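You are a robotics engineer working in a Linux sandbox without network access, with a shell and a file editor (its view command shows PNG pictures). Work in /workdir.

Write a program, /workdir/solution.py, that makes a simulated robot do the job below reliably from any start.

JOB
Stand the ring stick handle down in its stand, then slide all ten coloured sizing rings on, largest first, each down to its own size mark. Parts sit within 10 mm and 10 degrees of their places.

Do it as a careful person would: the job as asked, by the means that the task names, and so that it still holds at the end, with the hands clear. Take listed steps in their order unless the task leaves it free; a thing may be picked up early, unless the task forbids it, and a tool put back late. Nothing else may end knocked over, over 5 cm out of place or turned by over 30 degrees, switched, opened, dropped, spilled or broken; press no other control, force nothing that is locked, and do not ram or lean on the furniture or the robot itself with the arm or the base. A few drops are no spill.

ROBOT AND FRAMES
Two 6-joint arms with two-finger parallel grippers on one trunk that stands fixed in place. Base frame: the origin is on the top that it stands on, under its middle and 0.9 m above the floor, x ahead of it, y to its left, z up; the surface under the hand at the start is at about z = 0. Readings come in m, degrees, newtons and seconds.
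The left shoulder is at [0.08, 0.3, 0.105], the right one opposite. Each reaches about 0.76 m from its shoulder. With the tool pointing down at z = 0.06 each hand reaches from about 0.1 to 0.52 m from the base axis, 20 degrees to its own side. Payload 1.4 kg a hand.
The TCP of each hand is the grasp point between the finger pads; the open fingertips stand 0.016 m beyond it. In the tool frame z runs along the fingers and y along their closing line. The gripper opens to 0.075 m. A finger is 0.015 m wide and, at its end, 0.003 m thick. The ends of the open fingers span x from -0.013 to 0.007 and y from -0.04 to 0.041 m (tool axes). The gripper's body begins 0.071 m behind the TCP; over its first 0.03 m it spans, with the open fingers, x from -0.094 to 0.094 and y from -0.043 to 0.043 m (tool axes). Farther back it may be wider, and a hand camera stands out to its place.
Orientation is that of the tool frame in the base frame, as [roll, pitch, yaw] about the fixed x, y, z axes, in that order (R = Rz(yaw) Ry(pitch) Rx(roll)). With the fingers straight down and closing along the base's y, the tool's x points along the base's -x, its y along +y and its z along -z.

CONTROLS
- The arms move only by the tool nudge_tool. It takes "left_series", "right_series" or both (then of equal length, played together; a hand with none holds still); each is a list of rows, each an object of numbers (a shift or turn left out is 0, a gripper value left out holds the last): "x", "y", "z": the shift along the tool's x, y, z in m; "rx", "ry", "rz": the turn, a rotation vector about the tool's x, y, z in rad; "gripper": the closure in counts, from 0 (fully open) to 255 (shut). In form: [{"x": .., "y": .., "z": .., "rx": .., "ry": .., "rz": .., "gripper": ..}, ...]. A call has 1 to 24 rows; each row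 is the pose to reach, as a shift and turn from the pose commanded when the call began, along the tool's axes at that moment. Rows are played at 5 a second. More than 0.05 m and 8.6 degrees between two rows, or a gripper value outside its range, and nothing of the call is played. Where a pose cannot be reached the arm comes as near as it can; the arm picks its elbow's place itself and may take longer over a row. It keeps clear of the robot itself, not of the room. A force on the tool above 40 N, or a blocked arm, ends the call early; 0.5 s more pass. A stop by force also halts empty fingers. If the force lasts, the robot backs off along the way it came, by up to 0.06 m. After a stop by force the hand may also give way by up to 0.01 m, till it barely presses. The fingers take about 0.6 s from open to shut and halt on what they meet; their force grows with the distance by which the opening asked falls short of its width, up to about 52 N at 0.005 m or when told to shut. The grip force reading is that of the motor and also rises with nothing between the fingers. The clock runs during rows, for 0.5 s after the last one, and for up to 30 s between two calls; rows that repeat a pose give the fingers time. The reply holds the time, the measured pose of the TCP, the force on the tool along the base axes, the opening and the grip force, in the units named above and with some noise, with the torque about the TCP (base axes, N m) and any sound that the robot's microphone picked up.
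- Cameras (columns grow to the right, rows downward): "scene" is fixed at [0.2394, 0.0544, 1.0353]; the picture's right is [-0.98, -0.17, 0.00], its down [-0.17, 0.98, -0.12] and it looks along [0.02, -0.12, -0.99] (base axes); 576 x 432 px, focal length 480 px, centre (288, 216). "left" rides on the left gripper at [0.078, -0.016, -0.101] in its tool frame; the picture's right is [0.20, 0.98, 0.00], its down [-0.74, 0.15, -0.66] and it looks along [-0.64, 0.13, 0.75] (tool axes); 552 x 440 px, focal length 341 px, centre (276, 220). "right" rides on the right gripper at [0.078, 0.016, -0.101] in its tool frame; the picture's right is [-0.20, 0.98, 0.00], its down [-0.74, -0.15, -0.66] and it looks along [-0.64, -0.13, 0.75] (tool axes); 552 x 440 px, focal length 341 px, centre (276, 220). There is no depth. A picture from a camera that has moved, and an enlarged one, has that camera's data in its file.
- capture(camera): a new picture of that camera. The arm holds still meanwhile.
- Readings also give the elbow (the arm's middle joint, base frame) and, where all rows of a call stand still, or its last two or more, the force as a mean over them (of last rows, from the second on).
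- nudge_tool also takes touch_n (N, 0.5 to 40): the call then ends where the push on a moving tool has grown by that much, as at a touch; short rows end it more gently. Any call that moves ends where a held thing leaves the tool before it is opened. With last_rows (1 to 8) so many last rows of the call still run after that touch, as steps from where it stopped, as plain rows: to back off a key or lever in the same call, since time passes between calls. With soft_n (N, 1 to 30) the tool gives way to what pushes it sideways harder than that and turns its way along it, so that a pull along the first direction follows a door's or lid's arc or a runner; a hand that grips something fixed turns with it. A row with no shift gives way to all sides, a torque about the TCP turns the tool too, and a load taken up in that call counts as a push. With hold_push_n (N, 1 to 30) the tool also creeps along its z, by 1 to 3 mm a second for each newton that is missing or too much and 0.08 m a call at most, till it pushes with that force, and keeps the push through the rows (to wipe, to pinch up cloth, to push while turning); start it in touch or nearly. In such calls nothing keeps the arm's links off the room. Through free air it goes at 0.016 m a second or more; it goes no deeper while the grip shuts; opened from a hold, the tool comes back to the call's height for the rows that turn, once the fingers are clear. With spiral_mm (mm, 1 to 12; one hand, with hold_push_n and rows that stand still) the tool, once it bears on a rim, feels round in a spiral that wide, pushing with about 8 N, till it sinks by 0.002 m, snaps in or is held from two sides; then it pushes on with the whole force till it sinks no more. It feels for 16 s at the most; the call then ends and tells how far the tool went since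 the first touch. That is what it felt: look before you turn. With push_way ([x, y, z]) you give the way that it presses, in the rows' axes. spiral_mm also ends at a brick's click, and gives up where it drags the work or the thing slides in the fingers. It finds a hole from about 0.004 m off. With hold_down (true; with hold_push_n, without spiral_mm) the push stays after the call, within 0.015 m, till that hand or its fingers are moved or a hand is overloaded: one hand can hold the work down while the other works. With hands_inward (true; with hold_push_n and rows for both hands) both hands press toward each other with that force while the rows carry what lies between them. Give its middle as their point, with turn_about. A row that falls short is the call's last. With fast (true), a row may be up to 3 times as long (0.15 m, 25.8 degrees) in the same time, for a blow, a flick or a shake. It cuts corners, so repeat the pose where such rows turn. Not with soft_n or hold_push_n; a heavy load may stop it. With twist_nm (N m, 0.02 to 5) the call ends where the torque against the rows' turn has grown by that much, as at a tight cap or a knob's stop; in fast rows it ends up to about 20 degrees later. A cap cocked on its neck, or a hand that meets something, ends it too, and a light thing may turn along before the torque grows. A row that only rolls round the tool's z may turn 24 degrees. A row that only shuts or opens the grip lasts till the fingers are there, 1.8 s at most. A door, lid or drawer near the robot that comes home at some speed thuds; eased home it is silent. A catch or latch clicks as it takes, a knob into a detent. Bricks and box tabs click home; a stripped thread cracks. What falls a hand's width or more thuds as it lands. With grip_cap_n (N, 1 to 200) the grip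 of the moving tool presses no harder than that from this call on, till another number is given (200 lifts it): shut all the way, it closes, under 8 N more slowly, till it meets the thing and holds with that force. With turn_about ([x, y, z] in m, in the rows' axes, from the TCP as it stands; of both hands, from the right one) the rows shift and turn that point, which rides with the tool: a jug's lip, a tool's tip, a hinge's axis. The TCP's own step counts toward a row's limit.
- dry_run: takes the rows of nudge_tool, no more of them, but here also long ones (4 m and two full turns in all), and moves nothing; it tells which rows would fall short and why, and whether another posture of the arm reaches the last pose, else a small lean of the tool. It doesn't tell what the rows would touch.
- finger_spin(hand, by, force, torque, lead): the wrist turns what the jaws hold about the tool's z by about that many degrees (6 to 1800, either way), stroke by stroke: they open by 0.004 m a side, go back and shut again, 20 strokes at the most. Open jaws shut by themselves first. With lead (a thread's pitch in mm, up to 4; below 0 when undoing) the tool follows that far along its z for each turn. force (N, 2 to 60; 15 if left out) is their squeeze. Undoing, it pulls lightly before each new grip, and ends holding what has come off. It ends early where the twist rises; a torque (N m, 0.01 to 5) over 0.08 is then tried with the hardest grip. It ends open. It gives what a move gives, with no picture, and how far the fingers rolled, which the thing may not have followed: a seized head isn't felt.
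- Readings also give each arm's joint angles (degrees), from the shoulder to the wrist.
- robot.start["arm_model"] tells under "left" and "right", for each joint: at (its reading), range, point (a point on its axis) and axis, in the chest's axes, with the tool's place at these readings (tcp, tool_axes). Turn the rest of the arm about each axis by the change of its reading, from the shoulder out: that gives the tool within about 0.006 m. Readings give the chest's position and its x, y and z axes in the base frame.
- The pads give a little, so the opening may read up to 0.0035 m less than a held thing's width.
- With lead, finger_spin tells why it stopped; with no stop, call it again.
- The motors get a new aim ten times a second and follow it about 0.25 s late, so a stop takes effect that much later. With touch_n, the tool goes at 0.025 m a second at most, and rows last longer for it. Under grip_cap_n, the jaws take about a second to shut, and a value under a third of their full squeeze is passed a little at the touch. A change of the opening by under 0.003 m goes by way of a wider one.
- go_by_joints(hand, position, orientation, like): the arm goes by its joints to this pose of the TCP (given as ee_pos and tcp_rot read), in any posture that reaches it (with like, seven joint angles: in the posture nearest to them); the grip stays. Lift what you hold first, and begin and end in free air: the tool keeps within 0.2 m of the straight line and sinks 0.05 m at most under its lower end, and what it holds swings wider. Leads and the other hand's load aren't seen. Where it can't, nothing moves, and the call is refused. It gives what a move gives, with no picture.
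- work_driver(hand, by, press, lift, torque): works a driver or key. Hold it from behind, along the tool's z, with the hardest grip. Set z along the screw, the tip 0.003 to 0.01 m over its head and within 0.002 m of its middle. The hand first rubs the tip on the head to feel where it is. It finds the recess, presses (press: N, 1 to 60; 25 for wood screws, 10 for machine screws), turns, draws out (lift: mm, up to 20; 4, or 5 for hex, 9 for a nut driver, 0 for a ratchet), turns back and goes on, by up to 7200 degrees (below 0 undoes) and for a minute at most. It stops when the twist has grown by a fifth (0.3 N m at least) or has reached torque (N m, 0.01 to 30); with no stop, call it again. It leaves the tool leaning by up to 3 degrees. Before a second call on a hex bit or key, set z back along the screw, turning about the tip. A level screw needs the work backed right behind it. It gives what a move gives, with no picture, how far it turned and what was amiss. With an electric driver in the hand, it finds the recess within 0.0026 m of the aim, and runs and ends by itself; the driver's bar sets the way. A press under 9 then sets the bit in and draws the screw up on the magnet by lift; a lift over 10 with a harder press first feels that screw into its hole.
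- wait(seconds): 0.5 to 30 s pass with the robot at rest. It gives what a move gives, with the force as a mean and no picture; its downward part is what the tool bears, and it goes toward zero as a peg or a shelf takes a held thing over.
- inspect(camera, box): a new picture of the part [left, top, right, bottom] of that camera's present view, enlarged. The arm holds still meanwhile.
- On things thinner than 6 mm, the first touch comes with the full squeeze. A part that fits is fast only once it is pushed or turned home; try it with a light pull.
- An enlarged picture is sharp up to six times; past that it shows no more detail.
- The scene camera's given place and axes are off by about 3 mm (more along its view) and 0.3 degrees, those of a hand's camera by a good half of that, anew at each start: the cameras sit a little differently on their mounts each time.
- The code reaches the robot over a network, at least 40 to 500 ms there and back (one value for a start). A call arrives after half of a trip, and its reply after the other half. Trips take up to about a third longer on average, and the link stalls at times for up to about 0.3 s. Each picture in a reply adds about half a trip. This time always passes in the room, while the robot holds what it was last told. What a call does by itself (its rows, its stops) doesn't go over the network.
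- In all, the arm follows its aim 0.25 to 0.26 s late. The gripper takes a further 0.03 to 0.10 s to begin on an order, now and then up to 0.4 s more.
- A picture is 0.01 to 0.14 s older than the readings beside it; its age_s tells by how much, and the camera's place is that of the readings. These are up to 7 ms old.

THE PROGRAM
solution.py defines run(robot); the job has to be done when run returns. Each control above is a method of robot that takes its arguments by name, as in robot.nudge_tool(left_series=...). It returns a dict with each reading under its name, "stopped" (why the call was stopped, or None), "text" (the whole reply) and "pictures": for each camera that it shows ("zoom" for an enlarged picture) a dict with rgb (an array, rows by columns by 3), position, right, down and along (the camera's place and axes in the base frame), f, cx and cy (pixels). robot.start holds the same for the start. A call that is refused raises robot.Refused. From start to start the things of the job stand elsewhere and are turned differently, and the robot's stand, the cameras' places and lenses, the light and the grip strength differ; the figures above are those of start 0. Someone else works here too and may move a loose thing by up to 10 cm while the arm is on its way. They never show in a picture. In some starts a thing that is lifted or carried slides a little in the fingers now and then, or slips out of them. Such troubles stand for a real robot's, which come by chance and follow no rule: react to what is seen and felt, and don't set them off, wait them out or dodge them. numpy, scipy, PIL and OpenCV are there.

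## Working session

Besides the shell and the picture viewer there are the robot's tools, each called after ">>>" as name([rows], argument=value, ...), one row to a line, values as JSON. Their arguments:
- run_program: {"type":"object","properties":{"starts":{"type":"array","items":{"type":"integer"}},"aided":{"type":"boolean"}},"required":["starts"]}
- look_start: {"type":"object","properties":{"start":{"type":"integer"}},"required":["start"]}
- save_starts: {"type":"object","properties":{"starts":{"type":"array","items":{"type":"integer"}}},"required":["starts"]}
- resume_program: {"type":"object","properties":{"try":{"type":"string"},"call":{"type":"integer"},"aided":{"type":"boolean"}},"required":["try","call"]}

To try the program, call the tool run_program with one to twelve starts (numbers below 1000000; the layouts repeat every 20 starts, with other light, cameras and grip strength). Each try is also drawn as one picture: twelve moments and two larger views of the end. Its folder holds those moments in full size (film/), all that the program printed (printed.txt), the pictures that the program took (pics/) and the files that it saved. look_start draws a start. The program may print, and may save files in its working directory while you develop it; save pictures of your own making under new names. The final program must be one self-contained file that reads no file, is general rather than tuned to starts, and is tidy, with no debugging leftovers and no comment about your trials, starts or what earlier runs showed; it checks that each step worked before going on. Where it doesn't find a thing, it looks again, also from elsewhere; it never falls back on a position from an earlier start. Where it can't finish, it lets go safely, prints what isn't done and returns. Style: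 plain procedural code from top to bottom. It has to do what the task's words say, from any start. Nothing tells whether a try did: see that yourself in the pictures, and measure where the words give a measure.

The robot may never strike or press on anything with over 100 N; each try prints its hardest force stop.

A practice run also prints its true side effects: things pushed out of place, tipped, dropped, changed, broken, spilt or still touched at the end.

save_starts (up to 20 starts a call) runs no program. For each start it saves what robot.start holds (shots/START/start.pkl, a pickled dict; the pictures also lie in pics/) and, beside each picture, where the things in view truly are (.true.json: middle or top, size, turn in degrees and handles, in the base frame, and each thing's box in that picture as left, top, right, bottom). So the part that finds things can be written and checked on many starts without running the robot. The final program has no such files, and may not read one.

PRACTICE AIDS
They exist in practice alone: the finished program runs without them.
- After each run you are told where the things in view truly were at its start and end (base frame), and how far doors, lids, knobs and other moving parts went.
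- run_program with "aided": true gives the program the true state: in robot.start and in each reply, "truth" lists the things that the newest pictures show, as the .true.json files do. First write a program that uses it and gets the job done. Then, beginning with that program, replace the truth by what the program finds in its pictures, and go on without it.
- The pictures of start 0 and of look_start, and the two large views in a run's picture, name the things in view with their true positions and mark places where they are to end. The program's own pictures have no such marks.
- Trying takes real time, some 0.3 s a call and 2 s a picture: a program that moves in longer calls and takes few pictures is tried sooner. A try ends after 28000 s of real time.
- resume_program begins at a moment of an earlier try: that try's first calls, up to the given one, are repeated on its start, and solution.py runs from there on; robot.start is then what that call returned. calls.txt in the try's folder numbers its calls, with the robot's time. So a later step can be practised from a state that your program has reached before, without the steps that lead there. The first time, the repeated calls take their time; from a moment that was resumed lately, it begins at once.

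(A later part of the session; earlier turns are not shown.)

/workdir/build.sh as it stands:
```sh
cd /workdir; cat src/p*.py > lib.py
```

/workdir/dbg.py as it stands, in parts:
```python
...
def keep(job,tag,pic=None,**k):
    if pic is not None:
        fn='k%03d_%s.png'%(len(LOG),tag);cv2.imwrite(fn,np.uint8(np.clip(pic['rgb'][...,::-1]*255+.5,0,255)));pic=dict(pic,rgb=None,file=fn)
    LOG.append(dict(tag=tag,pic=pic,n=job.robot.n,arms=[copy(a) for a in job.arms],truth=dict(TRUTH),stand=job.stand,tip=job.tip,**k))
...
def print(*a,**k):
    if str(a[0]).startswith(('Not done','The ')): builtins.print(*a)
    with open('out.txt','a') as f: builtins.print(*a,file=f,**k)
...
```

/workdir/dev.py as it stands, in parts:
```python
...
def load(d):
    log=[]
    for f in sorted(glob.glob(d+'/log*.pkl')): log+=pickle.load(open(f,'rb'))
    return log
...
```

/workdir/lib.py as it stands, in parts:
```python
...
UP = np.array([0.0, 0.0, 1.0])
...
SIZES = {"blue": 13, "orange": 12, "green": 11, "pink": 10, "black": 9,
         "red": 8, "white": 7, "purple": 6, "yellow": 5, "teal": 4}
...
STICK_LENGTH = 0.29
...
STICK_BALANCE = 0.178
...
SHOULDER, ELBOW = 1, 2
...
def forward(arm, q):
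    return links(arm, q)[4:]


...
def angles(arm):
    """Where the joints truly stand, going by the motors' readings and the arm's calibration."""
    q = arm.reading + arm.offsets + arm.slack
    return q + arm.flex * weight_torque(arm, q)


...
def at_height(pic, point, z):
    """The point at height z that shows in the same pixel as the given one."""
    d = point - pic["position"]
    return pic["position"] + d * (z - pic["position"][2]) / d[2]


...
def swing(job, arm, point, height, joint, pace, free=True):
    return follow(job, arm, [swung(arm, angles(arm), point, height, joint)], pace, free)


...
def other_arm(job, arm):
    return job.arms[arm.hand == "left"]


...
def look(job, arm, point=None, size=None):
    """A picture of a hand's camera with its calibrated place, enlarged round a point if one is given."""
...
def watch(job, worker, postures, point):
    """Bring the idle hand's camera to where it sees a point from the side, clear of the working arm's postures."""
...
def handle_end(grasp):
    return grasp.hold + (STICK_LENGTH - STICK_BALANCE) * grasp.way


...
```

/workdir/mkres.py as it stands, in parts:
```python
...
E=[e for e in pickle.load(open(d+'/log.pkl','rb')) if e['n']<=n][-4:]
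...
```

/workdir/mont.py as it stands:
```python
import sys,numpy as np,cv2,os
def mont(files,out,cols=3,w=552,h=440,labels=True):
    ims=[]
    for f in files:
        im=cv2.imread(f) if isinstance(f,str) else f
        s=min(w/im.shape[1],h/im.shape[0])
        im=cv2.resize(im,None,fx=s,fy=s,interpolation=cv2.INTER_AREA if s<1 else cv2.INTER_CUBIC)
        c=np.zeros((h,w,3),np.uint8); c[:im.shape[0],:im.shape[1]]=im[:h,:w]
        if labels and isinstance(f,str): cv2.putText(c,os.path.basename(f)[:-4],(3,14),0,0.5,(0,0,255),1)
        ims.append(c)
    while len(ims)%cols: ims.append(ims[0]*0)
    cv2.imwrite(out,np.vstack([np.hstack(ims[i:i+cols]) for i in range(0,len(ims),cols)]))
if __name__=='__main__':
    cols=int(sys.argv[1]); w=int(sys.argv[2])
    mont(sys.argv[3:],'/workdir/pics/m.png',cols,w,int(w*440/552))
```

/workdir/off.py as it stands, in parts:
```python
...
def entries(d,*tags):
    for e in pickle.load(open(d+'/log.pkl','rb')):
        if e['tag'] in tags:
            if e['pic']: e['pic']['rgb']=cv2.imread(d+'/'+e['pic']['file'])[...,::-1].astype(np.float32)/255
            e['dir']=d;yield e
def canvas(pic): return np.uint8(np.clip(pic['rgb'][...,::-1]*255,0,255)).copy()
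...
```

```bash
cd /workdir && cat src/p2_vision.py
```

```text
# ---------------------------------------------------------------- pictures

def project(pic, points):
    """Column and row, as array indices, at which points show in a picture."""
    d = np.asarray(points) - pic["position"]
    depth = np.maximum(d @ pic["along"], 1e-3)
    return np.stack([pic["cx"] + pic["f"] * (d @ pic["right"]) / depth,
                     pic["cy"] + pic["f"] * (d @ pic["down"]) / depth], -1) - 0.5


def ray(pic, pixel):
    pixel = np.asarray(pixel, float) + 0.5
    return unit(pic["along"] * pic["f"] + (pixel[..., :1] - pic["cx"]) * pic["right"]
                + (pixel[..., 1:] - pic["cy"]) * pic["down"])


def at_height(pic, point, z):
    """The point at height z that shows in the same pixel as the given one."""
    d = point - pic["position"]
    return pic["position"] + d * (z - pic["position"][2]) / d[2]


def on_plane(pic, pixel, point, normal):
    """Where the sight line of a pixel meets the plane through a point."""
    way = ray(pic, pixel)
    return pic["position"] + way * ((point - pic["position"]) @ normal) / (way @ normal)


def in_view(pic, points, border=0):
    pixels = project(pic, points)
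    return ((pixels >= border) & (pixels <= np.array(pic["rgb"].shape[1::-1]) - 1 - border)).all(-1)


def to_hsv(rgb):
    return np.moveaxis(cv2.cvtColor(rgb, cv2.COLOR_RGB2HSV), -1, 0)


def wood_colour(rgb):
    """Median colour of the bench top in a picture, or None where little of it shows."""
    small = np.ascontiguousarray(rgb[::4, ::4], np.float32) / 255
    hue, sat, value = to_hsv(small)
    wood = (hue > 27) & (hue < 55) & (sat > 0.3) & (sat < 0.65) & (value > 0.45) & (value < 0.93)
    return np.median(small[wood], 0) if wood.mean() > 0.05 else None


def balanced(pic, gain=1.0):
    return dict(pic, rgb=pic["rgb"].astype(np.float32) * (np.asarray(gain, np.float32) / 255))


def evened(pic):
    """A picture with its brightness set by the bench top."""
    wood = wood_colour(pic["rgb"])
    return balanced(pic, 1.0 if wood is None else 0.8 / wood[0])


def likeness(hsv, name):
    """How much each pixel looks like the named colour, from 0 to 1."""
    hue, sat, value = hsv
    if name == "white":
        return ramp(sat, 0.33, 0.18) * ramp(value, 0.55, 0.75)
    if name == "black":
        return ramp(value, 0.4, 0.22) * ramp(sat * value, 0.16, 0.08)
    middle, spread, pale, full = HUES[name]
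    off = np.square(((hue - middle + 180) % 360 - 180) / spread)
    like = np.exp(-0.5 * np.minimum(off * off, 30)) * ramp(sat, pale, full) * ramp(value, 0.06, 0.16)
    return like * ramp(sat, 0.72, 0.58) if name == "pink" else like


def top_view(pic, box, z, step):
    """The picture laid out on the plane at height z; rows run along x and columns along y."""
    x, y = np.meshgrid(np.arange(box[0], box[1], step), np.arange(box[2], box[3], step), indexing="ij")
    pixels = project(pic, np.dstack([x, y, np.full_like(x, z)])).astype(np.float32)
    seen = cv2.remap(np.ones(pic["rgb"].shape[:2], np.uint8), pixels, None, cv2.INTER_NEAREST) > 0
    return cv2.remap(pic["rgb"], pixels, None, cv2.INTER_LINEAR, borderMode=cv2.BORDER_REPLICATE), seen


def box_around(point, half):
    return point[0] - half, point[0] + half, point[1] - half, point[1] + half


def peak(score):
    """Row and column of the highest score, to a part of a pixel, and that score."""
    row, column = np.unravel_index(np.argmax(score[1:-1, 1:-1]), score[1:-1, 1:-1].shape)
    near = score[row:row + 3, column:column + 3]
    shift = [np.clip(0.5 * (a - c) / min(a - 2 * b + c, -1e-9), -0.5, 0.5) for a, b, c in (near[:, 1], near[1])]
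    return np.array([row + 1, column + 1]) + shift, float(near[1, 1])


def edge_directions(rgb):
    """Direction of the edge at each pixel as a doubled angle, nearly free of its contrast."""
    rgb = cv2.GaussianBlur(rgb, (0, 0), 0.6)
    down, right = cv2.Scharr(rgb, -1, 0, 1) / 32, cv2.Scharr(rgb, -1, 1, 0) / 32
    dd, rr, dr = (np.einsum("ijk,ijk->ij", a, b) for a, b in ((down, down), (right, right), (down, right)))
    total = dd + rr + 0.035 ** 2
    return (dd - rr) / total, 2 * dr / total


def band(low, high):
    """A ring-shaped kernel between two radii in pixels, and the bearing of each of its pixels."""
    reach = int(high) + 2
    rows, columns = np.mgrid[-reach:reach + 1, -reach:reach + 1]
    radius = np.hypot(rows, columns)
    weight = ramp(radius, low - 0.5, low + 0.5) * ramp(radius, high + 0.5, high - 0.5)
    return weight / weight.sum(), np.arctan2(columns, rows)


def roundness(edges, low, high):
    weight, bearing = band(low, high)
    return (cv2.filter2D(edges[0], -1, weight * np.cos(2 * bearing))
            + cv2.filter2D(edges[1], -1, weight * np.sin(2 * bearing)))


def polar(image, centre, radii, count=64):
    """The image sampled round a centre: one row for each bearing, one column for each radius."""
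    bearings = np.linspace(0, 2 * np.pi, count, endpoint=False)[:, None]
    places = [centre[0] + radii * np.cos(bearings), centre[1] + radii * np.sin(bearings)]
    return map_coordinates(image, places, order=1, mode="nearest"), bearings


def ring_evidence(edges, like, centre, low, high):
    """Near 1 where an edge runs all the way round the centre and the band has the colour."""
    radii = np.arange(low - 1.5, high + 2, 0.5)
    (first, bearings), (second, _) = polar(edges[0], centre, radii), polar(edges[1], centre, radii)
    strength = np.hypot(first, second) + 1e-6
    aligned = np.maximum(first * np.cos(2 * bearings) + second * np.sin(2 * bearings), 0) / strength
    closed = np.sort(strength * aligned ** 4, axis=1)[:, -4:].mean()
    on = np.sort(polar(like, centre, radii)[0], axis=1)[:, -3:].mean()
    inside = polar(like, centre, np.arange(2, low - 4))[0].mean()
    outside = polar(like, centre, np.arange(high + 5, high + 9))[0].mean()
    return closed ** 2 * ramp(on - 0.75 * max(inside, outside), 0, 0.7) ** 0.5


def find_rings(pic, box, names, step=0.0006):
    """The best place and its score for each named ring lying in the box, seen from above."""
    rgb, seen = top_view(pic, box, 2 * RING_HALF, step)
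    edges, hsv = edge_directions(rgb), to_hsv(rgb)
    candidates = []
    for name in names:
        low, high = inner_radius(name) / step, outer_radius(name) / step
        like = likeness(hsv, name)
        colour = np.sqrt(np.maximum(cv2.filter2D(like, -1, band(low, high + 1)[0]), 0))
        rough = np.maximum(roundness(edges, low - 1, high + 1), 0) ** 2 * colour * seen
        for _ in range(12):
            place = peak(rough)[0]
            cv2.circle(rough, (int(place[1]), int(place[0])), int(high), 0, -1)
            point = np.array([box[0] + place[0] * step, box[2] + place[1] * step, 2 * RING_HALF])
            on_bench = ramp((polar(hsv[2], place, np.array([0.026 / step]))[0] > 0.33).mean(), 0.35, 0.6)
            candidates.append((ring_evidence(edges, like, place, low, high) * on_bench, name, point))
    # Shadows and highlights make any ring a little black or white, so those two choose last.
    found = {}
    for score, name, point in sorted(candidates, key=lambda c: -c[0] * (1 if c[1] in HUES else 0.6)):
        if name not in found and all(np.linalg.norm(point - other) > 0.012 for other, _ in found.values()):
            found[name] = point, score
    return found


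def find_stand(pic, box):
    """The middle of the stand's mouth and a score."""
    step = 0.002
    rgb, seen = top_view(pic, box, 0.005, step)
    slate = ramp(rgb[..., 2] / (rgb[..., 0] + 0.01), 0.9, 1.1) * ramp(rgb.max(2), 0.6, 0.45) * seen
    radius = STAND_RADIUS / step
    place, score = peak(cv2.filter2D(slate, -1, band(0.5 * radius, radius - 1)[0])
                        - cv2.filter2D(slate, -1, band(radius + 1, radius + 5)[0]))
    foot = np.array([box[0] + place[0] * step, box[2] + place[1] * step])
    step, box = 0.0005, box_around(foot, 0.04)
    edges = edge_directions(2 * top_view(pic, box, STAND_TOP, step)[0])
    mouth = roundness(edges, 0.013 / step, 0.015 / step) + 0.5 * roundness(edges, 0.019 / step, 0.021 / step)
    place, sharp = peak(mouth[60:-60, 60:-60])
    return np.array([*(np.array(box[::2]) + (place + 60) * step), STAND_TOP]), min(score, sharp)


def find_tip(pic, near, reach):
    """The tip of the standing stick, seen from above with its dark centre hole, and a score."""
    step, box = 0.00025, box_around(near, reach + 0.007)
    rgb = top_view(pic, box, TIP_HEIGHT, step)[0]
    edges, shade = edge_directions(2 * rgb), np.log(rgb.mean(2) + 0.05)
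    hole = cv2.filter2D(shade, -1, band(12, 18)[0]) - cv2.filter2D(shade, -1, band(0, 8)[0])
    scores = (roundness(edges, 9, 11) + roundness(edges, 21, 23)) / 2 * ramp(hole, 0, 0.3)
    place, score = peak(scores[26:-26, 26:-26])
    return np.array([*(np.array(box[::2]) + (place + 26) * step), TIP_HEIGHT]), score


def strip(pic, tip, axis, along, aside):
    """The picture sampled along a stick's axis (rows) and across it as the camera sees it (columns)."""
    sideways = unit(np.cross(axis, tip - pic["position"]))
    points = tip + along[:, None, None] * axis + aside[..., None] * sideways
    pixels = project(pic, points).astype(np.float32)
    return cv2.remap(pic["rgb"], pixels, None, cv2.INTER_LINEAR, borderMode=cv2.BORDER_REPLICATE), sideways


def refine_lying_stick(pic, tip, axis):
    """Fit the stick's two long edges and its black collar; the axis runs from tip to handle."""
    along, aside = np.arange(0.03, 0.27, 0.002), np.arange(-0.03, 0.0301, 0.0005)
    rgb, sideways = strip(pic, tip, axis, along, aside)
    rgb = cv2.blur(rgb, (1, 3))
    edge = np.minimum(np.linalg.norm(np.gradient(rgb, axis=1), axis=2), 0.06) / 0.06
    edge *= ramp(to_hsv(rgb)[1], 0.25, 0.45)
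    shifts = np.arange(-0.012, 0.0121, 0.0004)
    share = along / STICK_LENGTH
    middle = shifts[:, None, None] * (1 - share) + shifts[None, :, None] * share
    rows = np.broadcast_to(np.arange(len(along)), middle.shape)
    fit = sum(map_coordinates(edge, [rows, (middle + s * stick_radius(along) + 0.03) / 0.0005], order=1).mean(2)
              for s in (-1, 1)) / 2
    place, straight = peak(fit)
    first, last = shifts[0] + place * 0.0004
    ends = [at_height(pic, end + shift * sideways, end[2])
            for end, shift in ((tip, first), (tip + STICK_LENGTH * axis, last))]
    tip, axis = ends[0], unit(ends[1] - ends[0])
    along = np.arange(COLLAR - 0.04, COLLAR + 0.04, 0.0005)
    value = strip(pic, tip + 0.011 * UP, axis, along, np.arange(-0.005, 0.0051, 0.001))[0].mean((1, 2))
    value = np.convolve(value, np.ones(5) / 5, "same")
    dip = np.minimum(value[:-24], value[24:]) - value[12:-12]
    return tip + (along[12 + np.argmax(dip)] - COLLAR) * axis, axis, straight * ramp(dip.max(), 0.05, 0.3)


def find_lying_stick(pic, box):
    """Tip, axis and score of the stick where it lies on the bench."""
    step = 0.002
    rgb, seen = top_view(pic, box, 0.015, step)
    _, sat, value = to_hsv(cv2.blur(rgb, (3, 3)))
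    steel = ramp(sat, 0.45, 0.25) * ramp(value, 0.35, 0.5) * seen
    rows, columns = np.mgrid[-76:77, -76:77] * step
    rough = []
    for heading in np.radians(np.arange(0, 180, 3)):
        along = rows * np.cos(heading) + columns * np.sin(heading)
        aside = columns * np.cos(heading) - rows * np.sin(heading)
        lanes = [(abs(along) < 0.145) & (abs(aside - offset) < 0.004) for offset in (0, -0.018, 0.018)]
        on, left, right = (cv2.filter2D(steel, -1, lane / lane.sum(), borderType=cv2.BORDER_CONSTANT)
                           for lane in lanes)
        place, score = peak(on - np.maximum(left, right))
        rough.append((score, heading, np.array(box[::2]) + place * step))
    fits = []
    for score, heading, middle in sorted(rough, key=lambda r: -r[0])[:3]:
        for way in (-1, 1):
            axis = unit(np.array([way * np.cos(heading), way * np.sin(heading), 0.029]))
            tip, axis, fine = refine_lying_stick(pic, np.array([*middle, 0.01]) - axis * STICK_LENGTH / 2, axis)
            fits.append((tip, axis, fine * ramp(score, 0.1, 0.5)))
    return max(fits, key=itemgetter(2))


def find_boards(pic):
    """Middle and long axis of each size board, and the middles of its labels."""
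    step = 0.002
    hsv = to_hsv(top_view(pic, BENCH, BOARD_TOP, step)[0])
    grey = cv2.filter2D(ramp(hsv[1], 0.25, 0.15) * ramp(hsv[2], 0.25, 0.35), -1, band(11, 16)[0])
    boards = []
    for labels in BOARD_LABELS:
        spots = {}
        for index, name in enumerate(labels[1:], 1):
            place = peak(cv2.filter2D(likeness(hsv, name), -1, band(0, 9)[0]) * ramp(grey, 0.1, 0.35))[0]
            spots[index] = np.array([*(np.array(BENCH[::2]) + place * step), BOARD_TOP])
        pairs = [(a, b) for a in spots for b in spots
                 if a < b and abs(np.linalg.norm(spots[a] - spots[b]) - 0.05 * (b - a)) < 0.008]
        if len(pairs) >= 2:
            axis = unit(sum(spots[b] - spots[a] for a, b in pairs))
            third = np.mean([spots[i] - 0.05 * (i - 2) * axis for pair in pairs for i in pair], 0)
            boards.append(SimpleNamespace(middle=third + 0.0235 * np.cross(UP, axis), axis=axis,
                                          labels=[third + 0.05 * (i - 2) * axis for i in range(5)]))
    return boards


def beyond_boards(boards, points):
    """How far points lie outside the nearest board; below zero they are over one."""
    gap = np.ones(points.shape[:-1])
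    for board in boards:
        over = abs((points - board.middle) @ np.transpose([board.axis, np.cross(UP, board.axis)])) - [0.132, 0.038]
        gap = np.minimum(gap, np.minimum(over.max(-1), 0) + np.linalg.norm(np.maximum(over, 0), axis=-1))
    return gap


def find_clutter(pic, boards, known):
    """The spots of the bench where something lies other than the boards and the known things."""
    step = 0.004
    rgb, seen = top_view(dict(pic, rgb=cv2.blur(pic["rgb"], (5, 5))), BENCH, BOARD_TOP, step)
    hue, sat, value = hsv = to_hsv(rgb)
    usual = np.median(hsv[:, seen & (hue > 27) & (hue < 55)], 1)
    covered = seen & ((abs(hue - usual[0]) > 8) | (abs(sat - usual[1]) > 0.2) | (value < 0.55 * usual[2]))
    spots = np.pad(np.argwhere(covered) * step + BENCH[::2], ((0, 0), (0, 1)))
    for start, end, radius in known:
        spots = spots[gap_to_segment(spots, start, end) > radius]
    return spots[beyond_boards(boards, spots) > 0.01]


def resting_place(pic, boards, top):
    """Middle of a ring seen from above, which lies on the bench, on a board or across its edge."""
    raised = ramp(beyond_boards(boards, top), 0.011, 0.001) * BOARD_TOP
    return at_height(pic, top, 2 * RING_HALF + raised) - RING_HALF * UP


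def ring_outline(pic, name, centre, axis):
    """A ring's outer outline and the near rim of its bore, as pixels."""
    near = np.sign((pic["position"] - centre) @ axis) * RING_HALF * axis
    skin = np.vstack([centre + end + outer_radius(name) * circle(axis) for end in (near, -near)])
    outline = cv2.convexHull(project(pic, skin).astype(np.float32))[:, 0]
    return outline, project(pic, centre + near + (inner_radius(name) + 0.0002) * circle(axis))


def match_ring(pic, name, centre, reach, axis=UP):
    """The pixel within reach of the expected one where the ring's painted shape fits best, and a score."""
    expected = project(pic, centre)
    outline, bore = ring_outline(pic, name, centre, axis)
    half = int(1.2 * abs(outline - expected).max() + 2)
    left, top = np.maximum(expected - reach - half, 0).astype(int)
    right, bottom = np.maximum(expected + reach + half + 2, 0).astype(int)
    crop = pic["rgb"][top:bottom, left:right]
    if min(crop.shape[:2]) < 2 * half + 4:
        return expected, 0.0
    mask = np.zeros((8 * half + 4,) * 2, np.uint8)
    for shape, value in ((outline, 255), (bore, 0)):
        cv2.fillConvexPoly(mask, np.int32(((shape - expected + half + 0.5) * 4 - 0.5) * 16), value, 8, 4)
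    mask = cv2.resize(mask, None, fx=0.25, fy=0.25, interpolation=cv2.INTER_AREA).astype(np.float32) / 255
    like = likeness(to_hsv(np.ascontiguousarray(crop)), name).astype(np.float32)
    scores = cv2.matchTemplate(like, mask / mask.sum() - (1 - mask) / (1 - mask).sum(), cv2.TM_CCORR)
    place, score = peak(scores)
    return place[::-1] + (left + half, top + half), score if score >= scores.max() else 0.0


def match_label(pic, patch, point, reach):
    """The pixel at which a label, cut from the view from above, shows in this picture, and a score."""
    step = 0.001
    box = box_around(point, len(patch) * step / 2 + reach)
    rgb, seen = top_view(pic, box, BOARD_TOP, step)
    scores = cv2.matchTemplate(rgb, patch, cv2.TM_CCOEFF_NORMED)
    whole = cv2.matchTemplate(seen.astype(np.float32), np.ones(patch.shape[:2], np.float32), cv2.TM_CCORR)
    place, score = peak(scores)
    if whole[tuple(np.round(place).astype(int))] < 0.9 * patch[..., 0].size or score < scores.max():
        score = 0.0
    return project(pic, point + [*(place * step - reach), 0]), score


def arc(pic, centre, axis, radius, first, last, count):
    """Points of a circle between two bearings, in degrees from the side that faces the camera."""
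    toward = unit(np.cross(axis, np.cross(pic["position"] - centre, axis)))
    bearings = np.radians(np.linspace(first, last, count))[:, None]
    return centre + radius * (np.cos(bearings) * toward + np.sin(bearings) * np.cross(axis, toward))


def flanks(pic, ends, radii, count):
    """The two straight edges that a cone shows between two points of its axis."""
    axis = unit(ends[1] - ends[0])
    bearing = np.degrees(np.arccos(min(radii[0] / np.linalg.norm(np.cross(pic["position"] - ends[0], axis)), 1)))
    corners = [arc(pic, end, axis, radius, -bearing, bearing, 2) for end, radius in zip(ends, radii)]
    return list(np.linspace(*corners, count, axis=1))


def ring_lines(pic, centre, axis, name):
    """The edges that a ring shows from the side: both flanks, the far rim, the near rim and the bore."""
    axis, radius = axis * np.sign((pic["position"] - centre) @ axis), outer_radius(name)
    near, far = centre + RING_HALF * axis, centre - RING_HALF * axis
    return [*flanks(pic, (centre - 0.0035 * axis, centre + 0.0035 * axis), (radius, radius), 24),
            arc(pic, far, axis, radius - 0.0002, -80, 80, 48), arc(pic, near, axis, radius - 0.0003, 110, 250, 40),
            arc(pic, near, axis, inner_radius(name) + 0.0001, 0, 355, 64)]


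def gripped_ring_lines(pic, centre, axis, name):
    """The edges that a ring shows past the finger that holds it: both flanks and the far rim."""
    return ring_lines(pic, centre, axis, name)[:3]


def worn_ring_lines(pic, centre, axis, name):
    """The edges that a ring on the stick shows: both flanks and the near side of both rims."""
    rims = [arc(pic, centre + end * axis, axis, outer_radius(name) - 0.0003, -80, 80, 40) for end in (-RING_HALF, RING_HALF)]
    return ring_lines(pic, centre, axis, name)[:2] + rims


def tip_lines(pic, tip, axis):
    """The edges that the stick's upper end shows from the side and a little above: flanks, rim and centre hole."""
    depths = np.array([0.001, 0.018])
    return [*flanks(pic, tip - depths[:, None] * axis, stick_radius(depths), 48),
            arc(pic, tip, axis, 0.0051, 95, 265, 32), arc(pic, tip, axis, 0.0025, 0, 349, 32)]


def handle_lines(pic, end, axis, side):
    """The edges that the handle shows past the finger on one side: its end, a flank and both sides of its collar."""
    places = end - np.array([[0.001], [STICK_LENGTH - COLLAR - 0.002], [STICK_LENGTH - COLLAR + 0.002]]) * axis
    flank = flanks(pic, places[:2], (HANDLE_RADIUS, HANDLE_RADIUS), 64)[side > 0]
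    return [flank, *(arc(pic, place, -axis, HANDLE_RADIUS, -55 * side, 85 * side, 48) for place in places)]


def mouth_lines(pic, hole, axis, side):
    """The edges that the top of the stand shows past the finger on one side: its inner and its outer rim."""
    return [arc(pic, hole, axis, HOLE_RADIUS, -35 * side, 105 * side, 48),
            arc(pic, hole, axis, NECK_RADIUS, -25 * side, 115 * side, 72)]


def traced(pic, lines):
    """The pixels of some lines, and the direction across the line at each."""
    pixels = [project(pic, line) for line in lines]
    tangents = np.vstack([np.gradient(each, axis=0) for each in pixels]) + 1e-9
    return np.vstack(pixels), unit(tangents)[:, ::-1] * [1, -1]


def sharp_detail(rgb):
    """The picture without its grain and without soft shading, such as the gloss on steel; colours count double."""
    soft = cv2.GaussianBlur(rgb, (0, 0), 2.5)
    detail = (cv2.GaussianBlur(rgb, (0, 0), 0.8) - soft) / (soft.mean(2, keepdims=True) + 0.15)
    return P['chroma'] * detail - (P['chroma'] - 1) * detail.mean(2, keepdims=True)


def wall_likeness(rgb, name):
    """How much each pixel of a close-up looks like the wall of the named ring, or like the stick's bare steel."""
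    _, sat, value = hsv = to_hsv(rgb)
    if name not in ("white", "steel"):
        return np.float32(likeness(hsv, name))
    slopes = np.linalg.norm(np.dstack(np.gradient(sharp_detail(rgb), axis=(0, 1))), axis=2)
    palest = 0.28 if name == "white" else 0.55
    return np.float32(ramp(sat, palest + 0.14, palest) * ramp(value, 0.12, 0.28) * ramp(slopes, P['g'] * 0.04, P['g'] * 0.015))


def wall_pixels(pic, name, centre, axis):
    """Pixels spread over the near wall of the named ring, or over the bare steel under the stick's tip."""
    radius, heights = (TIP_RADIUS, (-0.013, -0.002)) if name == "steel" else (outer_radius(name), (-0.003, 0.003))
    return project(pic, np.vstack([arc(pic, centre + height * axis, axis, radius, -55, 55, 14)
                                   for height in np.linspace(*heights, 9)]))


def paint_share(pic, name, centre, axis):
    """How much of the wall of a ring, seen from the side, has the named colour."""
    return map_coordinates(wall_likeness(pic["rgb"], name), wall_pixels(pic, name, centre, axis).T[::-1], order=1).mean()


def edge_scores(pic, detail, lines, scale, half):
    """For each shift of some lines by up to so many pixels, the share of their length that then lies on edges."""
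    window = partial(cv2.getRectSubPix, detail, (2 * half + 7).tolist())
    pixels, normals = traced(pic, lines)
    crowd = np.exp(-np.minimum(np.square((pixels[:, None] - pixels) / (0.0005 * scale)).sum(2), 30)).sum(1)
    lengths = (1 / crowd).reshape(-1, STRETCH).sum(1)
    steps = np.array([window(tuple(pixel + normal)) - window(tuple(pixel - normal))
                      for pixel, normal in zip(pixels, normals)])
    contrasts = np.linalg.norm(steps.reshape(-1, STRETCH, *steps.shape[1:]).mean(1), axis=-1)
    crests = [contrast / (cv2.dilate(contrast, np.ones((7, 7))) + P['floor']) for contrast in contrasts]
    return np.average(crests, 0, lengths)[3:-3, 3:-3], lengths.sum()


def seek_outline(pic, shape, centre, axes, reach, wall=None):
    """The place and the one of these axes that put a shape's lines on edges, and a score.

    The reach is how far to search across the view: one number, or one along the rows and one along the columns.
    Of two places that fit, the one wins whose wall looks as it should and which is nearer to the expected one.
    """
    scale = pic["f"] / ((centre - pic["position"]) @ pic["along"])
    shrink = min(4000 / scale, 1)
    shrunk = partial(cv2.resize, dsize=None, fx=shrink, fy=shrink, interpolation=cv2.INTER_AREA)
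    small = dict(pic, **{key: shrink * pic[key] for key in ("f", "cx", "cy")})
    detail, like = sharp_detail(shrunk(pic["rgb"])), wall and shrunk(wall_likeness(pic["rgb"], wall))
    half, tries = np.int32(np.ones(2) * reach * scale * shrink) + 1, []
    straying = np.square(np.mgrid[-half[1]:half[1] + 1, -half[0]:half[0] + 1] / (P['stray'] * scale * shrink)).sum(0)
    for axis in axes:
        scores, length = edge_scores(small, detail, shape(small, centre, axis), scale * shrink, half)
        merit = scores - straying
        if wall:
            shares = np.mean([cv2.getRectSubPix(like, (2 * half + 1).tolist(), tuple(pixel))
                              for pixel in wall_pixels(small, wall, centre, axis)], 0)
            merit += P['w' + wall if wall in ('white', 'steel') else 'wcol'] * (shares - P['base'])
        place, best = peak(merit)
        seen = on_plane(small, project(small, centre) + place[::-1] - half, centre, centre - pic["position"])
        tries.append(((best - 0.35) * length, seen, axis, scores[tuple(np.round(place).astype(int))]))
    return max(tries, key=itemgetter(0))[1:]


def fit_outline(pic, shape, centre, axes, reach, lean=0.05, wall=None):
    """The place and axis of a shape whose size is known, and a score."""
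    centre, axis, _ = seek_outline(pic, shape, centre, axes, reach, wall)
    scale = pic["f"] / ((centre - pic["position"]) @ pic["along"])
    detail, leans = sharp_detail(pic["rgb"]), lean * np.array(across(axis))

    def placed(unknowns):
        return centre + 0.004 * unknowns[:3], unit(axis + unknowns[3:] @ leans)

    def misfit(unknowns, found, normals, weights):
        off = np.sum((project(pic, np.vstack(shape(pic, *placed(unknowns)))) - found) * normals, 1) * weights
        return np.concatenate([np.sign(off) * np.sqrt(np.log1p(off ** 2)), unknowns])

    unknowns = np.zeros(5)
    for span in np.maximum(np.array([0.0008, 0.0006, 0.0005, 0.0005]) * scale, 4):
        pixels, normals = traced(pic, shape(pic, *placed(unknowns)))
        steps = np.arange(-span, span, 0.25)
        shades = cv2.remap(detail, np.float32(pixels[:, None] + steps[:, None] * normals[:, None]), None, cv2.INTER_CUBIC)
        shades = shades.reshape(-1, STRETCH, len(steps), 3).mean(1)
        contrast, steps = np.linalg.norm(shades[:, 8:] - shades[:, :-8], axis=2), steps[4:-4]
        nearest = np.repeat(steps[np.argmax(contrast * (1 - 0.7 * (steps / span) ** 2), 1)], STRETCH)
        sure = np.repeat(ramp(contrast.max(1), 0.008, 0.035), STRETCH)
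        unknowns = least_squares(misfit, unknowns, args=(pixels + nearest[:, None] * normals, normals, 5 * sure / span),
                                 max_nfev=8).x
    centre, axis = placed(unknowns)
    return centre, axis, seek_outline(pic, shape, centre, [axis], 0)[2]


def halfway_in_depth(pic, seen, expected):
    """A size in a picture tells the distance only roughly, so it is met halfway by the expected one."""
    return on_plane(pic, project(pic, seen), (seen + expected) / 2, pic["along"])


def crossing(pic, point, other_pic, other_point):
    """The point on one camera's sight line that, seen from above, lies on the other camera's too."""
    return on_plane(pic, project(pic, point), other_point, np.cross(other_point - other_pic["position"], UP))
```

```bash
cd /workdir && sed -n '/== stick/,/^tip/p' runs/022_start51/out.txt | cut -c1-170 | grep -v tap | head -120
```

```text
== stick 123 left 32 [ 30.  41.  76.  34. 105.  26.] True
   collar 126 0.78 [-1.969  0.846  1.29 ]
      line_up [2.  0.1]
   handle 135 [0.74 0.61] [-0.1 -1.1 -3.3] 1.1 [-0.9  2.8  0. ] [0.089, 0.379] 0.084
   handle 137 [0.75 0.64] [-0.1 -0.   0.3] 0.1 [-0.9  3.1  0. ] [0.08, 0.371] 0.075
      line_up [2.  0.7 0.8 1.  0.8 1.1 1.  0.3]
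   handle 145 [0.75 0.65] [-0.   0.4  1.5] 0.1 [-0.7  3.6  0. ] [0.079, 0.37] 0.076
      line_up [0.3]
   sink 0.017 [ 3.845 -3.41  -4.3  ]
   handle 150 [0.76 0.63] [ 0.  -0.5 -3.2] 0.3 [-1.3  2.3 -2.8] [0.09, 0.381] 0.084
   handle 152 [0.76 0.62] [-0.   0.2  1.3] 0.1 [-0.7  2.4 -2.8] [0.079, 0.37] 0.074
      line_up [3.5 1.3 1.1 0.8 0.6 0.6 0.2]
   handle 159 [0.75 0.62] [-0.   0.5  2.4] 0.1 [-0.8  2.4 -2.8] [0.079, 0.37] 0.077
      line_up [0.6]
   sink 0.017 [ 4.917 -4.597 -0.846]
   handle 164 [0.74 0.62] [-0.1  0.  -0.6] 0.1 [-0.8  2.5 -2.1] [0.089, 0.38] 0.086
   handle 166 [0.75 0.63] [-0.  -0.1 -0.5] 0.0 [-0.7  2.7 -2.1] [0.076, 0.367] 0.072
      line_up [3.9 0.9 0.8 0.8 0.6 0.2]
   handle 172 [0.74 0.63] [-0.   0.2  1. ] 0.1 [-0.7  2.5 -2.1] [0.075, 0.366] 0.073
      line_up [0.3]
   sink 0.017 [ 4.11  -4.086 -1.836]
   handle 177 [0.74 0.58] [-0.   0.1 -0.2] 0.1 [-0.5  4.7 -2.5] [0.087, 0.378] 0.084
   handle 179 [0.75 0.6 ] [-0.1  0.1  0.4] 0.0 [-0.7  2.4 -2.5] [0.073, 0.364] 0.071
      line_up [1.4 0.8 1.5 1.  0.4]
   handle 184 [0.74 0.69] [-0. -0.  0.] 0.0 [-0.9  2.4 -2.5] [0.074, 0.365] 0.071
      line_up [0.5]
   sink 0.017 [ 3.532 -4.374 -1.512]
   handle 189 [0.74 0.63] [-0.  -0.3 -2.1] 0.2 [-0.6  4.2 -2.5] [0.089, 0.38] 0.084
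   handle 191 [0.77 0.59] [-0.   0.1  0.4] 0.0 [-1.   1.8 -2.5] [0.077, 0.368] 0.072
      line_up [3.  0.9 1.2 1.6 1.3 0.2]
   handle 197 [0.74 0.66] [-0.   0.5  2.6] 0.2 [-1.   2.6 -2.5] [0.077, 0.368] 0.076
      line_up [0.7]
   sink 0.017 [  1.224   0.989 -14.398]
   sink 0.026 [  0.717   0.758 -24.143]
   sink 0.04 [  1.106   0.914 -38.461]
   sink 0.058 [  2.806  -1.938 -47.756]
tip 0.91 [0.135 1.078 0.   ]
```

```bash
cd /workdir && sh brief.sh runs/022_start* | cut -c1-220; cat mkres.py b1.py
```

```text
runs/022_start48 SURVEY SURVEY 
 stick@124r32 c0.75 hhh sink0 hh sink-4 hhh sink-15 sink-23 sink-39 sink-44 
 blue@180l45/8 H.78 ssss on-9 low8 seat8.0 
 orange@219r45/1 H.75 ss on-11 low14 seat2.0 
 green@252l45/58 
 green@256l40/68 H.65 ss on-14 low10 seat4.1 
 pink@291l45/0 H.68 ss on-14 low6 seat4.7 
 black@330l45/0 H.72 sss on-16 low13 seat3.4 
 red@368r45/0 H.76 ss on-8 low16 seat3.1 
 white@403l45/0 H.67 sss on-15 low22 seat6.5 
 purple@450l45/0 H.79 ss on-14 low19 seat2.7 
 yellow@488l45/0 H.74 s <STOPPED 516 stopped in row 1 (left hand): the held thing left the tool; the commanded pose is now the measured> <SOUND 516 heard: thud> ... SURVEY 
 yellow@548l45/0 H.64 ss on-9 low12 seat3.9 
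 teal@586r45/0 H.79 ss on-14 low7 seat4.8 <END [7, 3, 4, 5, 4, 5, 3, 4, 4, 6]>
runs/022_start49 SURVEY SURVEY 
 stick@123r32 c0.61 hhhh sink-13 sink-23 sink-38 sink-49 
 blue@162l45/0 H.81 s on-9 low16 seat3.8 
 orange@190r45/0 H.77 sss on-14 low11 seat1.2 
 green@225r45/0 H.71 ss on-12 low15 seat0.6 
 pink@259r45/0 H.68 sss on-12 low17 seat2.4 
 black@294l45/0 H.65 ss on-11 low19 seat7.3 
 red@329l45/0 H.78 ss on-14 low22 seat3.9 
 white@367l45/39 H.68 ss on-9 low13 seat4.8 
 purple@398l45/0 H.82 sss on-9 low18 seat3.2 
 yellow@443r45/0 H.76 sss on-13 low14 seat4.1 
 teal@476r45/8 H.71 sss on-9 low8 seat3.1 <END [3, 3, 3, 4, 5, 4, 4, 3, 4, 5]>
runs/022_start50 SURVEY SURVEY 
 stick@123r32 c0.78 hhh sink-14 sink-24 sink-36 sink-48 
 blue@152l45/44 H.78 ssss on-14 low17 seat2.3 
 orange@193r45/10 H.73 sss on-11 low15 seat4.7 
 green@226r40/10 H.67 sss on-9 low14 seat3.4 
 pink@263r45/8 H.84 ss on-13 low16 seat3.4 
 black@297r45/0 H.76 sss on-9 low17 seat4.1 
 red@335r45/20 H.81 s on-9 low18 seat3.0 
 white@362r45/0 H.74 sss on-11 low18 seat3.4 
 purple@402r45/0 H.75 ss on-12 low10 seat5.2 
 yellow@433r45/0 H.71 ss on-9 low14 seat4.6 
 teal@471l45/42 H.8 ssss on-6 low12 seat4.2 <END [3, 3, 4, 3, 4, 4, 3, 5, 4, 5]>
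runs/022_start51 SURVEY SURVEY 
 stick@123l32 c0.78 hhh sink-4 hhh sink0 hhh sink-1 hhh sink-1 hhh sink-14 sink-24 sink-38 sink-47 
 blue@209l45/3 NOROUTE 
 blue@210l40/5 H.72 ss on-11 low13 seat1.6 
 orange@244l45/0 H.68 ss on-12 low16 seat1.1 
 green@275l45/20 H.7 ss on-10 low13 seat3.9 
 pink@309l45/8 H.71 ss on-11 low10 seat3.4 
 black@341l40/16 H.75 ss on-12 low19 seat1.4 
 red@371l45/0 H.71 ss on-9 low17 seat2.4 
 white@403l45/0 H.73 ss on-10 low16 seat1.6 
 purple@439l45/0 H.81 sss on-9 low11 seat5.5 
 yellow@476l45/0 H.76 sss on-11 low12 seat4.4 
 teal@514l45/0 H.82 sss on-12 low9 seat4.6 <END [4, 3, 5, 5, 3, 4, 3, 7, 5, 5]>
runs/022_start52 SURVEY SURVEY 
 stick@124r32 c0.76 hhh sink-15 sink-24 sink-38 sink-50 
 blue@151r45/0 H.74 sss on-9 low13 seat3.5 
 orange@191r45/0 H.75 ss on-11 low9 seat3.9 
 green@223r45/3 H.75 ss on-10 low15 seat2.9 
 pink@254r45/0 H.77 ss on-11 low12 seat4.4 
 black@287r45/8 H.64 ss on-10 low15 seat2.3 
 red@321l45/13 H.8 ss on-10 low12 seat4.8 
 white@355r45/0 H.68 sss on-8 low16 seat4.3 
 purple@392r45/0 H.78 ss on-11 low12 seat4.9 
 yellow@426r45/0 H.77 sss on-11 low12 seat6.0 
 teal@466l45/5 H.82 sss on-8 low8 seat5.0 <END [4, 3, 3, 4, 3, 5, 4, 5, 6, 6]>
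runs/022_start53 SURVEY SURVEY 
 stick@123l32 c0.78 hhhh sink-14 sink-21 sink-35 sink-47 
 blue@160l45/0 H.74 ss on-11 low10 seat5.2 
 orange@193l40/2 H.69 s on-11 low11 seat4.0 
 green@223l45/0 H.75 sss on-11 low11 seat2.3 
 pink@258l45/3 H.63 sss on-13 low12 seat3.4 
 black@296l45/12 H.74 ss on-8 low11 seat4.8 
 red@328l45/0 H.72 sss on-12 low14 seat3.2 
 white@367l45/3 H.73 sss on-12 low15 seat4.4 
 purple@401l45/12 H.45 
 purple@411l45/12 H.48 
 purple@421l45/12 H.42 
 purple@431l45/12 H.45 
 purple@441l45/12 H.48 
 purple@451l45/12 H.46 
 purple@461l45/12 H.44 
 purple@471l45/12 H.48 
 purple@481l45/12 H.45 
 purple@491l45/12 H.46 <Not done: these rings are not at their marks: purple, yellow, teal> <END [5, 4, 4, 4, 4, 4, 4, -209, -220, -239]>
# python3 mkres.py RUNDIR CALL body.py : solution.py that restores the job as logged at that call
import sys,pickle,glob,re,base64,zlib
d,n,body=sys.argv[1],int(sys.argv[2]),open(sys.argv[3]).read()
E=[e for e in pickle.load(open(d+'/log.pkl','rb')) if e['n']<=n][-4:]
js=sorted((int(re.findall(r'job(\d+)',f)[0]),f) for f in glob.glob(d+'/job*.pk'));j=pickle.load(open(([f for k,f in js if k<=n] or [js[0][1]])[-1],'rb'))
blob=base64.b64encode(zlib.compress(pickle.dumps((j,E)))).decode()
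open('solution.py','w').write(open('lib.py').read()+open('dbg.py').read()+f'''
import base64,zlib
def real_run(robot):
    j,E=pickle.loads(zlib.decompress(base64.b64decode({blob!r})));e=E[-1]
    robot.n={n};robot.start=dict(robot.start,pictures=j['robot']['pictures']);job=SimpleNamespace(**dict(j,robot=robot,arms=e['arms'],stand=e['stand'],tip=e['tip']))
    if 'left_width' in robot.start: take_readings(job,robot.start)
    body(job,E)
'''+body)
def body(job,E):
    global play
    g=E[-2]['grip'];g.arm=arm=job.arms[g.arm.hand=='right'];p0=play
    def play(job,a,c,pace=1.0):
        b=a.reading;r=p0(job,a,c,pace);job.robot.capture(camera=other_arm(job,arm).hand)
        print('   play',job.robot.n,len(c),'cmd',(c[-2]-b).round(2),'moved',(a.reading-b).round(2),'ring',((tool_point(a,angles(a),g.hold)-job.tip)*1e3).round(1),rel(g.name),a.width,'trim',a.trim[:,2].round(2));return r
    print(arm.reading,arm.trim)
    anchor(job,arm);arm.trim*=0;swing(job,arm,g.hold,job.tip[2]+.02,ELBOW,.3);print(aim_ring(job,g))
    for i in range(6): swing(job,arm,g.hold,job.tip[2]+.02+.01*(i%2),ELBOW,.3)
```

```bash
cd /workdir && cat off.py hh.py; python3 - <<'E'
import pickle
L=pickle.load(open('runs/022_start51/log.pkl','rb'))
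for e in L:
    if e['tag']=='handle' and e['n'] in (145,159,172,184,197):
        print(e['n'],e['truth']['ring stick'],[v['centre'] for k,v in e['truth'].items() if 'stand' in k])
E
```

```text
from lib import *
import json,glob,pickle,time
np.set_printoptions(precision=3,suppress=True,linewidth=200)
def layout(i):
    T={}
    for f in glob.glob(f'shots/{i}/pics/*.true.json')+glob.glob(f'shots/{i}/*.true.json'):
        d=json.load(open(f));d=d if isinstance(d,list) else d.get('things',d)
        for t in d: T[t['name']]=t
    return T
def C(t): return np.array(t.get('centre',t.get('middle')))
def fake(i):
    T=layout(i)
    job=SimpleNamespace(arms=[make_arm('left',1),make_arm('right',-1)],stand=None,tip=None,chance=np.random.default_rng(0),T=T)
    for a in job.arms: a.reading=PARKED.copy()
    job.stand=C(T['ring stick stand'])+.03*UP if 'ring stick stand' in T else None
    job.rings={n:C(T[n+' sizing ring']) for n in SIZES if n+' sizing ring' in T}
    return job
import mont
def entries(d,*tags):
    for e in pickle.load(open(d+'/log.pkl','rb')):
        if e['tag'] in tags:
            if e['pic']: e['pic']['rgb']=cv2.imread(d+'/'+e['pic']['file'])[...,::-1].astype(np.float32)/255
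            e['dir']=d;yield e
def canvas(pic): return np.uint8(np.clip(pic['rgb'][...,::-1]*255,0,255)).copy()
def dots(im,px,c=(0,255,0),r=1):
    for p in np.reshape(px,(-1,2)): cv2.circle(im,tuple(np.int32(np.clip(p,-3000,3000)*16).tolist()),r*16,c,-1,cv2.LINE_AA,4)
def labelled(pat='runs/*'):
    for f in sorted(glob.glob(pat+'/lab.pk')):
        for e in pickle.load(open(f,'rb')):
            for k in('own','side'): e[k]['rgb']=cv2.imread(e['d']+'/'+e[k]['file'])[...,::-1].astype(np.float32)/255
            yield SimpleNamespace(**e)
from off import *
import sys
ims=[]
for e in entries(sys.argv[1],'handle'):
    p=e['pic'];arm=min(e['arms'],key=lambda a:np.linalg.norm(camera_pose(a,angles(a))['position']-p['position']));end,way,hole=e['fit']
    im=canvas(dict(p,rgb=p['rgb']**.6));dots(im,project(p,np.vstack(handle_lines(p,end,way,arm.side)))[::3]);dots(im,project(p,np.vstack(mouth_lines(p,hole,UP,arm.side)))[::3],(0,0,255))
    im=cv2.getRectSubPix(im,(330,330),tuple(project(p,end)));cv2.putText(im,str(e['n']),(5,25),0,.8,(255,255,0),2);ims.append(im)
a=int(sys.argv[2]) if len(sys.argv)>2 else 0
mont.mont(ims[a:a+15],'pics/m.png',5,384,384)
145 {'name': 'ring stick', 'centre': [0.384, 0.276, 0.225], 'size': [0.025, 0.025, 0.29], 'yaw': -157.0, 'tilt': 2, 'foot_top_z': [0.079, 0.37]} [[0.385, 0.271, 0.03]]
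159 {'name': 'ring stick', 'centre': [0.384, 0.278, 0.225], 'size': [0.025, 0.025, 0.29], 'yaw': -157.0, 'tilt': 2, 'foot_top_z': [0.079, 0.37]} [[0.385, 0.271, 0.03]]
172 {'name': 'ring stick', 'centre': [0.383, 0.277, 0.221], 'size': [0.025, 0.025, 0.29], 'yaw': -157.0, 'tilt': 2, 'foot_top_z': [0.075, 0.366]} [[0.385, 0.271, 0.03]]
184 {'name': 'ring stick', 'centre': [0.384, 0.275, 0.219], 'size': [0.025, 0.025, 0.29], 'yaw': -157.0, 'tilt': 2, 'foot_top_z': [0.074, 0.365]} [[0.386, 0.271, 0.03]]
197 {'name': 'ring stick', 'centre': [0.382, 0.275, 0.223], 'size': [0.025, 0.025, 0.29], 'yaw': -157.0, 'tilt': 3, 'foot_top_z': [0.077, 0.368]} [[0.386, 0.271, 0.03]]
```

```bash
cd /workdir && sh build.sh && cat > b2.py <<'E'
def body(job,E):
    e=E[-1];job.tip=None;job.loose=list(SIZES)
    arm=max(job.arms,key=lambda a:a.weight);end,way,hole=e['fit'];tcp,axes=forward(arm,angles(arm))
    g=SimpleNamespace(arm=arm,way=way@axes,hole=at_height(e['pic'],hole,e['hole'][2]));g.hold=(end-tcp)@axes-(STICK_LENGTH-STICK_BALANCE)*g.way
    print(watch(job,arm,[arm.reading],job.stand+.01*UP));o=other_arm(job,arm)
    def snap(t):
        tcp,ax=forward(arm,angles(arm));en=tcp+ax@handle_end(g)
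        keep(job,'side',look(job,o,job.stand+.01*UP,.07),end=en,way=ax@g.way,hole=g.hole);keep(job,'own',look(job,arm,en,.09),end=en,way=ax@g.way,hole=g.hole)
        print(t,job.robot.n,arm.reading.round(2),(arm.command-arm.reading).round(2),((en-g.hole)*1e3).round(1),TRUTH['ring stick'])
    snap('start')
    for h in (.008,.004,.001,-.002,-.006,-.01):
        swing(job,arm,handle_end(g),g.hole[2]+h,SHOULDER,.08,free=False);snap(h)
E
python3 mkres.py runs/022_start51 145 b2.py; grep -n "^14[3-7]" runs/022_start51/calls.txt | cut -c1-150
```

```text
143:143 237.7 s nudge_tool
144:144 239.0 s nudge_tool
145:145 239.2 s inspect
146:146 244.0 s nudge_tool
147:147 248.3 s nudge_tool
```

>>> resume_program(try="022_start51", call=145, aided=true)

```text
start 51: the program ran to its end; ended at 266 s after 22 calls; force stops 0; side effects: ring stick is still touched; picture: runs/025_start51/film.png
truly, at the start (base frame, m): ring stick stand middle [0.385, 0.271, 0.03], turned 8.0 degrees; ring stick middle [0.487, 0.064, 0.01], turned 90.0 degrees; black sizing ring middle [0.263, 0.36, 0.01], turned -121.0 degrees; blue sizing ring middle [0.449, 0.167, 0.004], turned -137.0 degrees; purple sizing ring middle [0.345, 0.121, 0.004], turned 145.0 degrees; green sizing ring middle [0.237, 0.27, 0.01], turned -82.0 degrees; teal sizing ring middle [0.367, -0.061, 0.004], turned -169.0 degrees; white sizing ring middle [0.415, -0.205, 0.004], turned -113.0 degrees; orange sizing ring middle [0.3, 0.049, 0.004], turned 90.0 degrees; red sizing ring middle [0.316, -0.005, 0.004], turned 115.0 degrees; pink sizing ring middle [0.22, 0.059, 0.01], turned 99.0 degrees; stone bead middle [0.507, 0.228, 0.003], turned -94.0 degrees; ring size board middle [0.251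, 0.278, 0.003], turned -88.0 degrees; wire nippers handle middle [0.555, 0.376, 0.007], turned to 20.0 degrees (shut 20.0, open 0.0); wire nippers middle [0.575, 0.345, 0.007], turned -142.0 degrees; chain-nose pliers handle middle [0.584, -0.251, 0.005], turned to 34.0 degrees (shut 34.0, open 0.0)
truly, at the end (base frame, m): ring stick stand middle [0.385, 0.271, 0.03], turned 8.0 degrees; ring stick middle [0.394, 0.28, 0.205], turned -157.0 degrees; black sizing ring middle [0.263, 0.36, 0.01], turned -121.0 degrees; blue sizing ring middle [0.449, 0.167, 0.004], turned -137.0 degrees; purple sizing ring middle [0.345, 0.121, 0.004], turned 145.0 degrees; green sizing ring middle [0.237, 0.27, 0.01], turned -82.0 degrees; teal sizing ring middle [0.367, -0.061, 0.004], turned -169.0 degrees; white sizing ring middle [0.415, -0.205, 0.004], turned -113.0 degrees; orange sizing ring middle [0.3, 0.049, 0.004], turned 90.0 degrees; red sizing ring middle [0.316, -0.005, 0.004], turned 115.0 degrees; ring size board middle [0.251, 0.278, 0.003], turned -88.0 degrees; stone bead middle [0.507, 0.228, 0.003], turned -94.0 degrees; ring size board middle [0.211, -0.065, 0.003], turned -87.0 degrees; wire nippers handle middle [0.555, 0.376, 0.007], turned to 20.0 degrees (shut 20.0, open 0.0); wire nippers middle [0.575, 0.345, 0.007], turned -142.0 degrees; brass wire spool middle [0.502, 0.47, 0.011], turned -90.0 degrees
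truly, parts that move: wire nippers handle turns from 20 (shut) to 0 (open) degrees: 20 at the start, 20 to 20 on the way, 20 at the end; chain-nose pliers handle turns from 34 (shut) to 0 (open) degrees: 34 at the start, 34 to 34 on the way, 34 at the end
```

```bash
cd /workdir && cat runs/025_start51/out.txt | sed "s/'name': 'ring stick', //; s/'size'.*'tilt'/tilt/" | cut -c1-220; cat > s1.py <<'E'
from off import *
import sys
ims=[]
for e in entries(sys.argv[1],'side'):
    p=e['pic'];im=canvas(dict(p,rgb=p['rgb']**.7));ims.append(im)
mont.mont(ims[:6],'pics/m.png',3,552,440)
E
python3 s1.py runs/025_start51
```

```text
True
start 149 [-27.59   0.21 117.21  57.9   28.21  97.7 ] [ 0.05 -0.84 -0.5  -0.11 -3.3   0.15] [ 2.3  1.  16.9] {'centre': [0.384, 0.276, 0.225], tilt: 2, 'foot_top_z': [0.08, 0.371]}
0.008 152 [-27.7    1.49 117.19  57.8   28.19  97.8 ] [ 0.11 -0.16 -0.52 -0.11 -3.28 -0.07] [ 2.2  0.9 11.2] {'centre': [0.386, 0.277, 0.22], tilt: 2, 'foot_top_z': [0.074, 0.365]}
0.004 155 [-27.6    2.75 117.17  57.77  28.11  97.81] [ 0.01 -0.5  -0.52 -0.16 -3.21  0.  ] [1.8 0.4 5.9] {'centre': [0.388, 0.278, 0.214], tilt: 2, 'foot_top_z': [0.069, 0.36]}
0.001 158 [-27.56   3.7  117.16  57.68  28.09  97.81] [-0.03 -0.71 -0.53 -0.08 -3.26  0.01] [1.6 0.2 1.7] {'centre': [0.39, 0.279, 0.21], tilt: 3, 'foot_top_z': [0.064, 0.356]}
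-0.002 161 [-27.59   4.2  117.16  57.68  28.09  97.81] [-0.   -0.52 -0.53 -0.15 -3.29 -0.  ] [ 1.3  0.1 -0.6] {'centre': [0.391, 0.279, 0.208], tilt: 3, 'foot_top_z': [0.062, 0.353]}
-0.006 164 [-27.65   5.   117.17  57.58  27.59  97.81] [ 0.06 -0.44 -0.53 -0.01 -2.79 -0.01] [ 1.7 -1.3 -2.7] {'centre': [0.392, 0.28, 0.206], tilt: 4, 'foot_top_z': [0.06, 0.351]}
-0.01 167 [-27.6    5.89 117.12  57.61  26.4   97.79] [ 0.01 -0.11 -0.46 -0.09 -2.11 -0.02] [ 2.6 -4.4 -2.9] {'centre': [0.394, 0.28, 0.205], tilt: 6, 'foot_top_z': [0.059, 0.351]}
cpu 1.169424953
END [-117, -131, -138, -152, -166, -185, -199, -212, None, -239]
```

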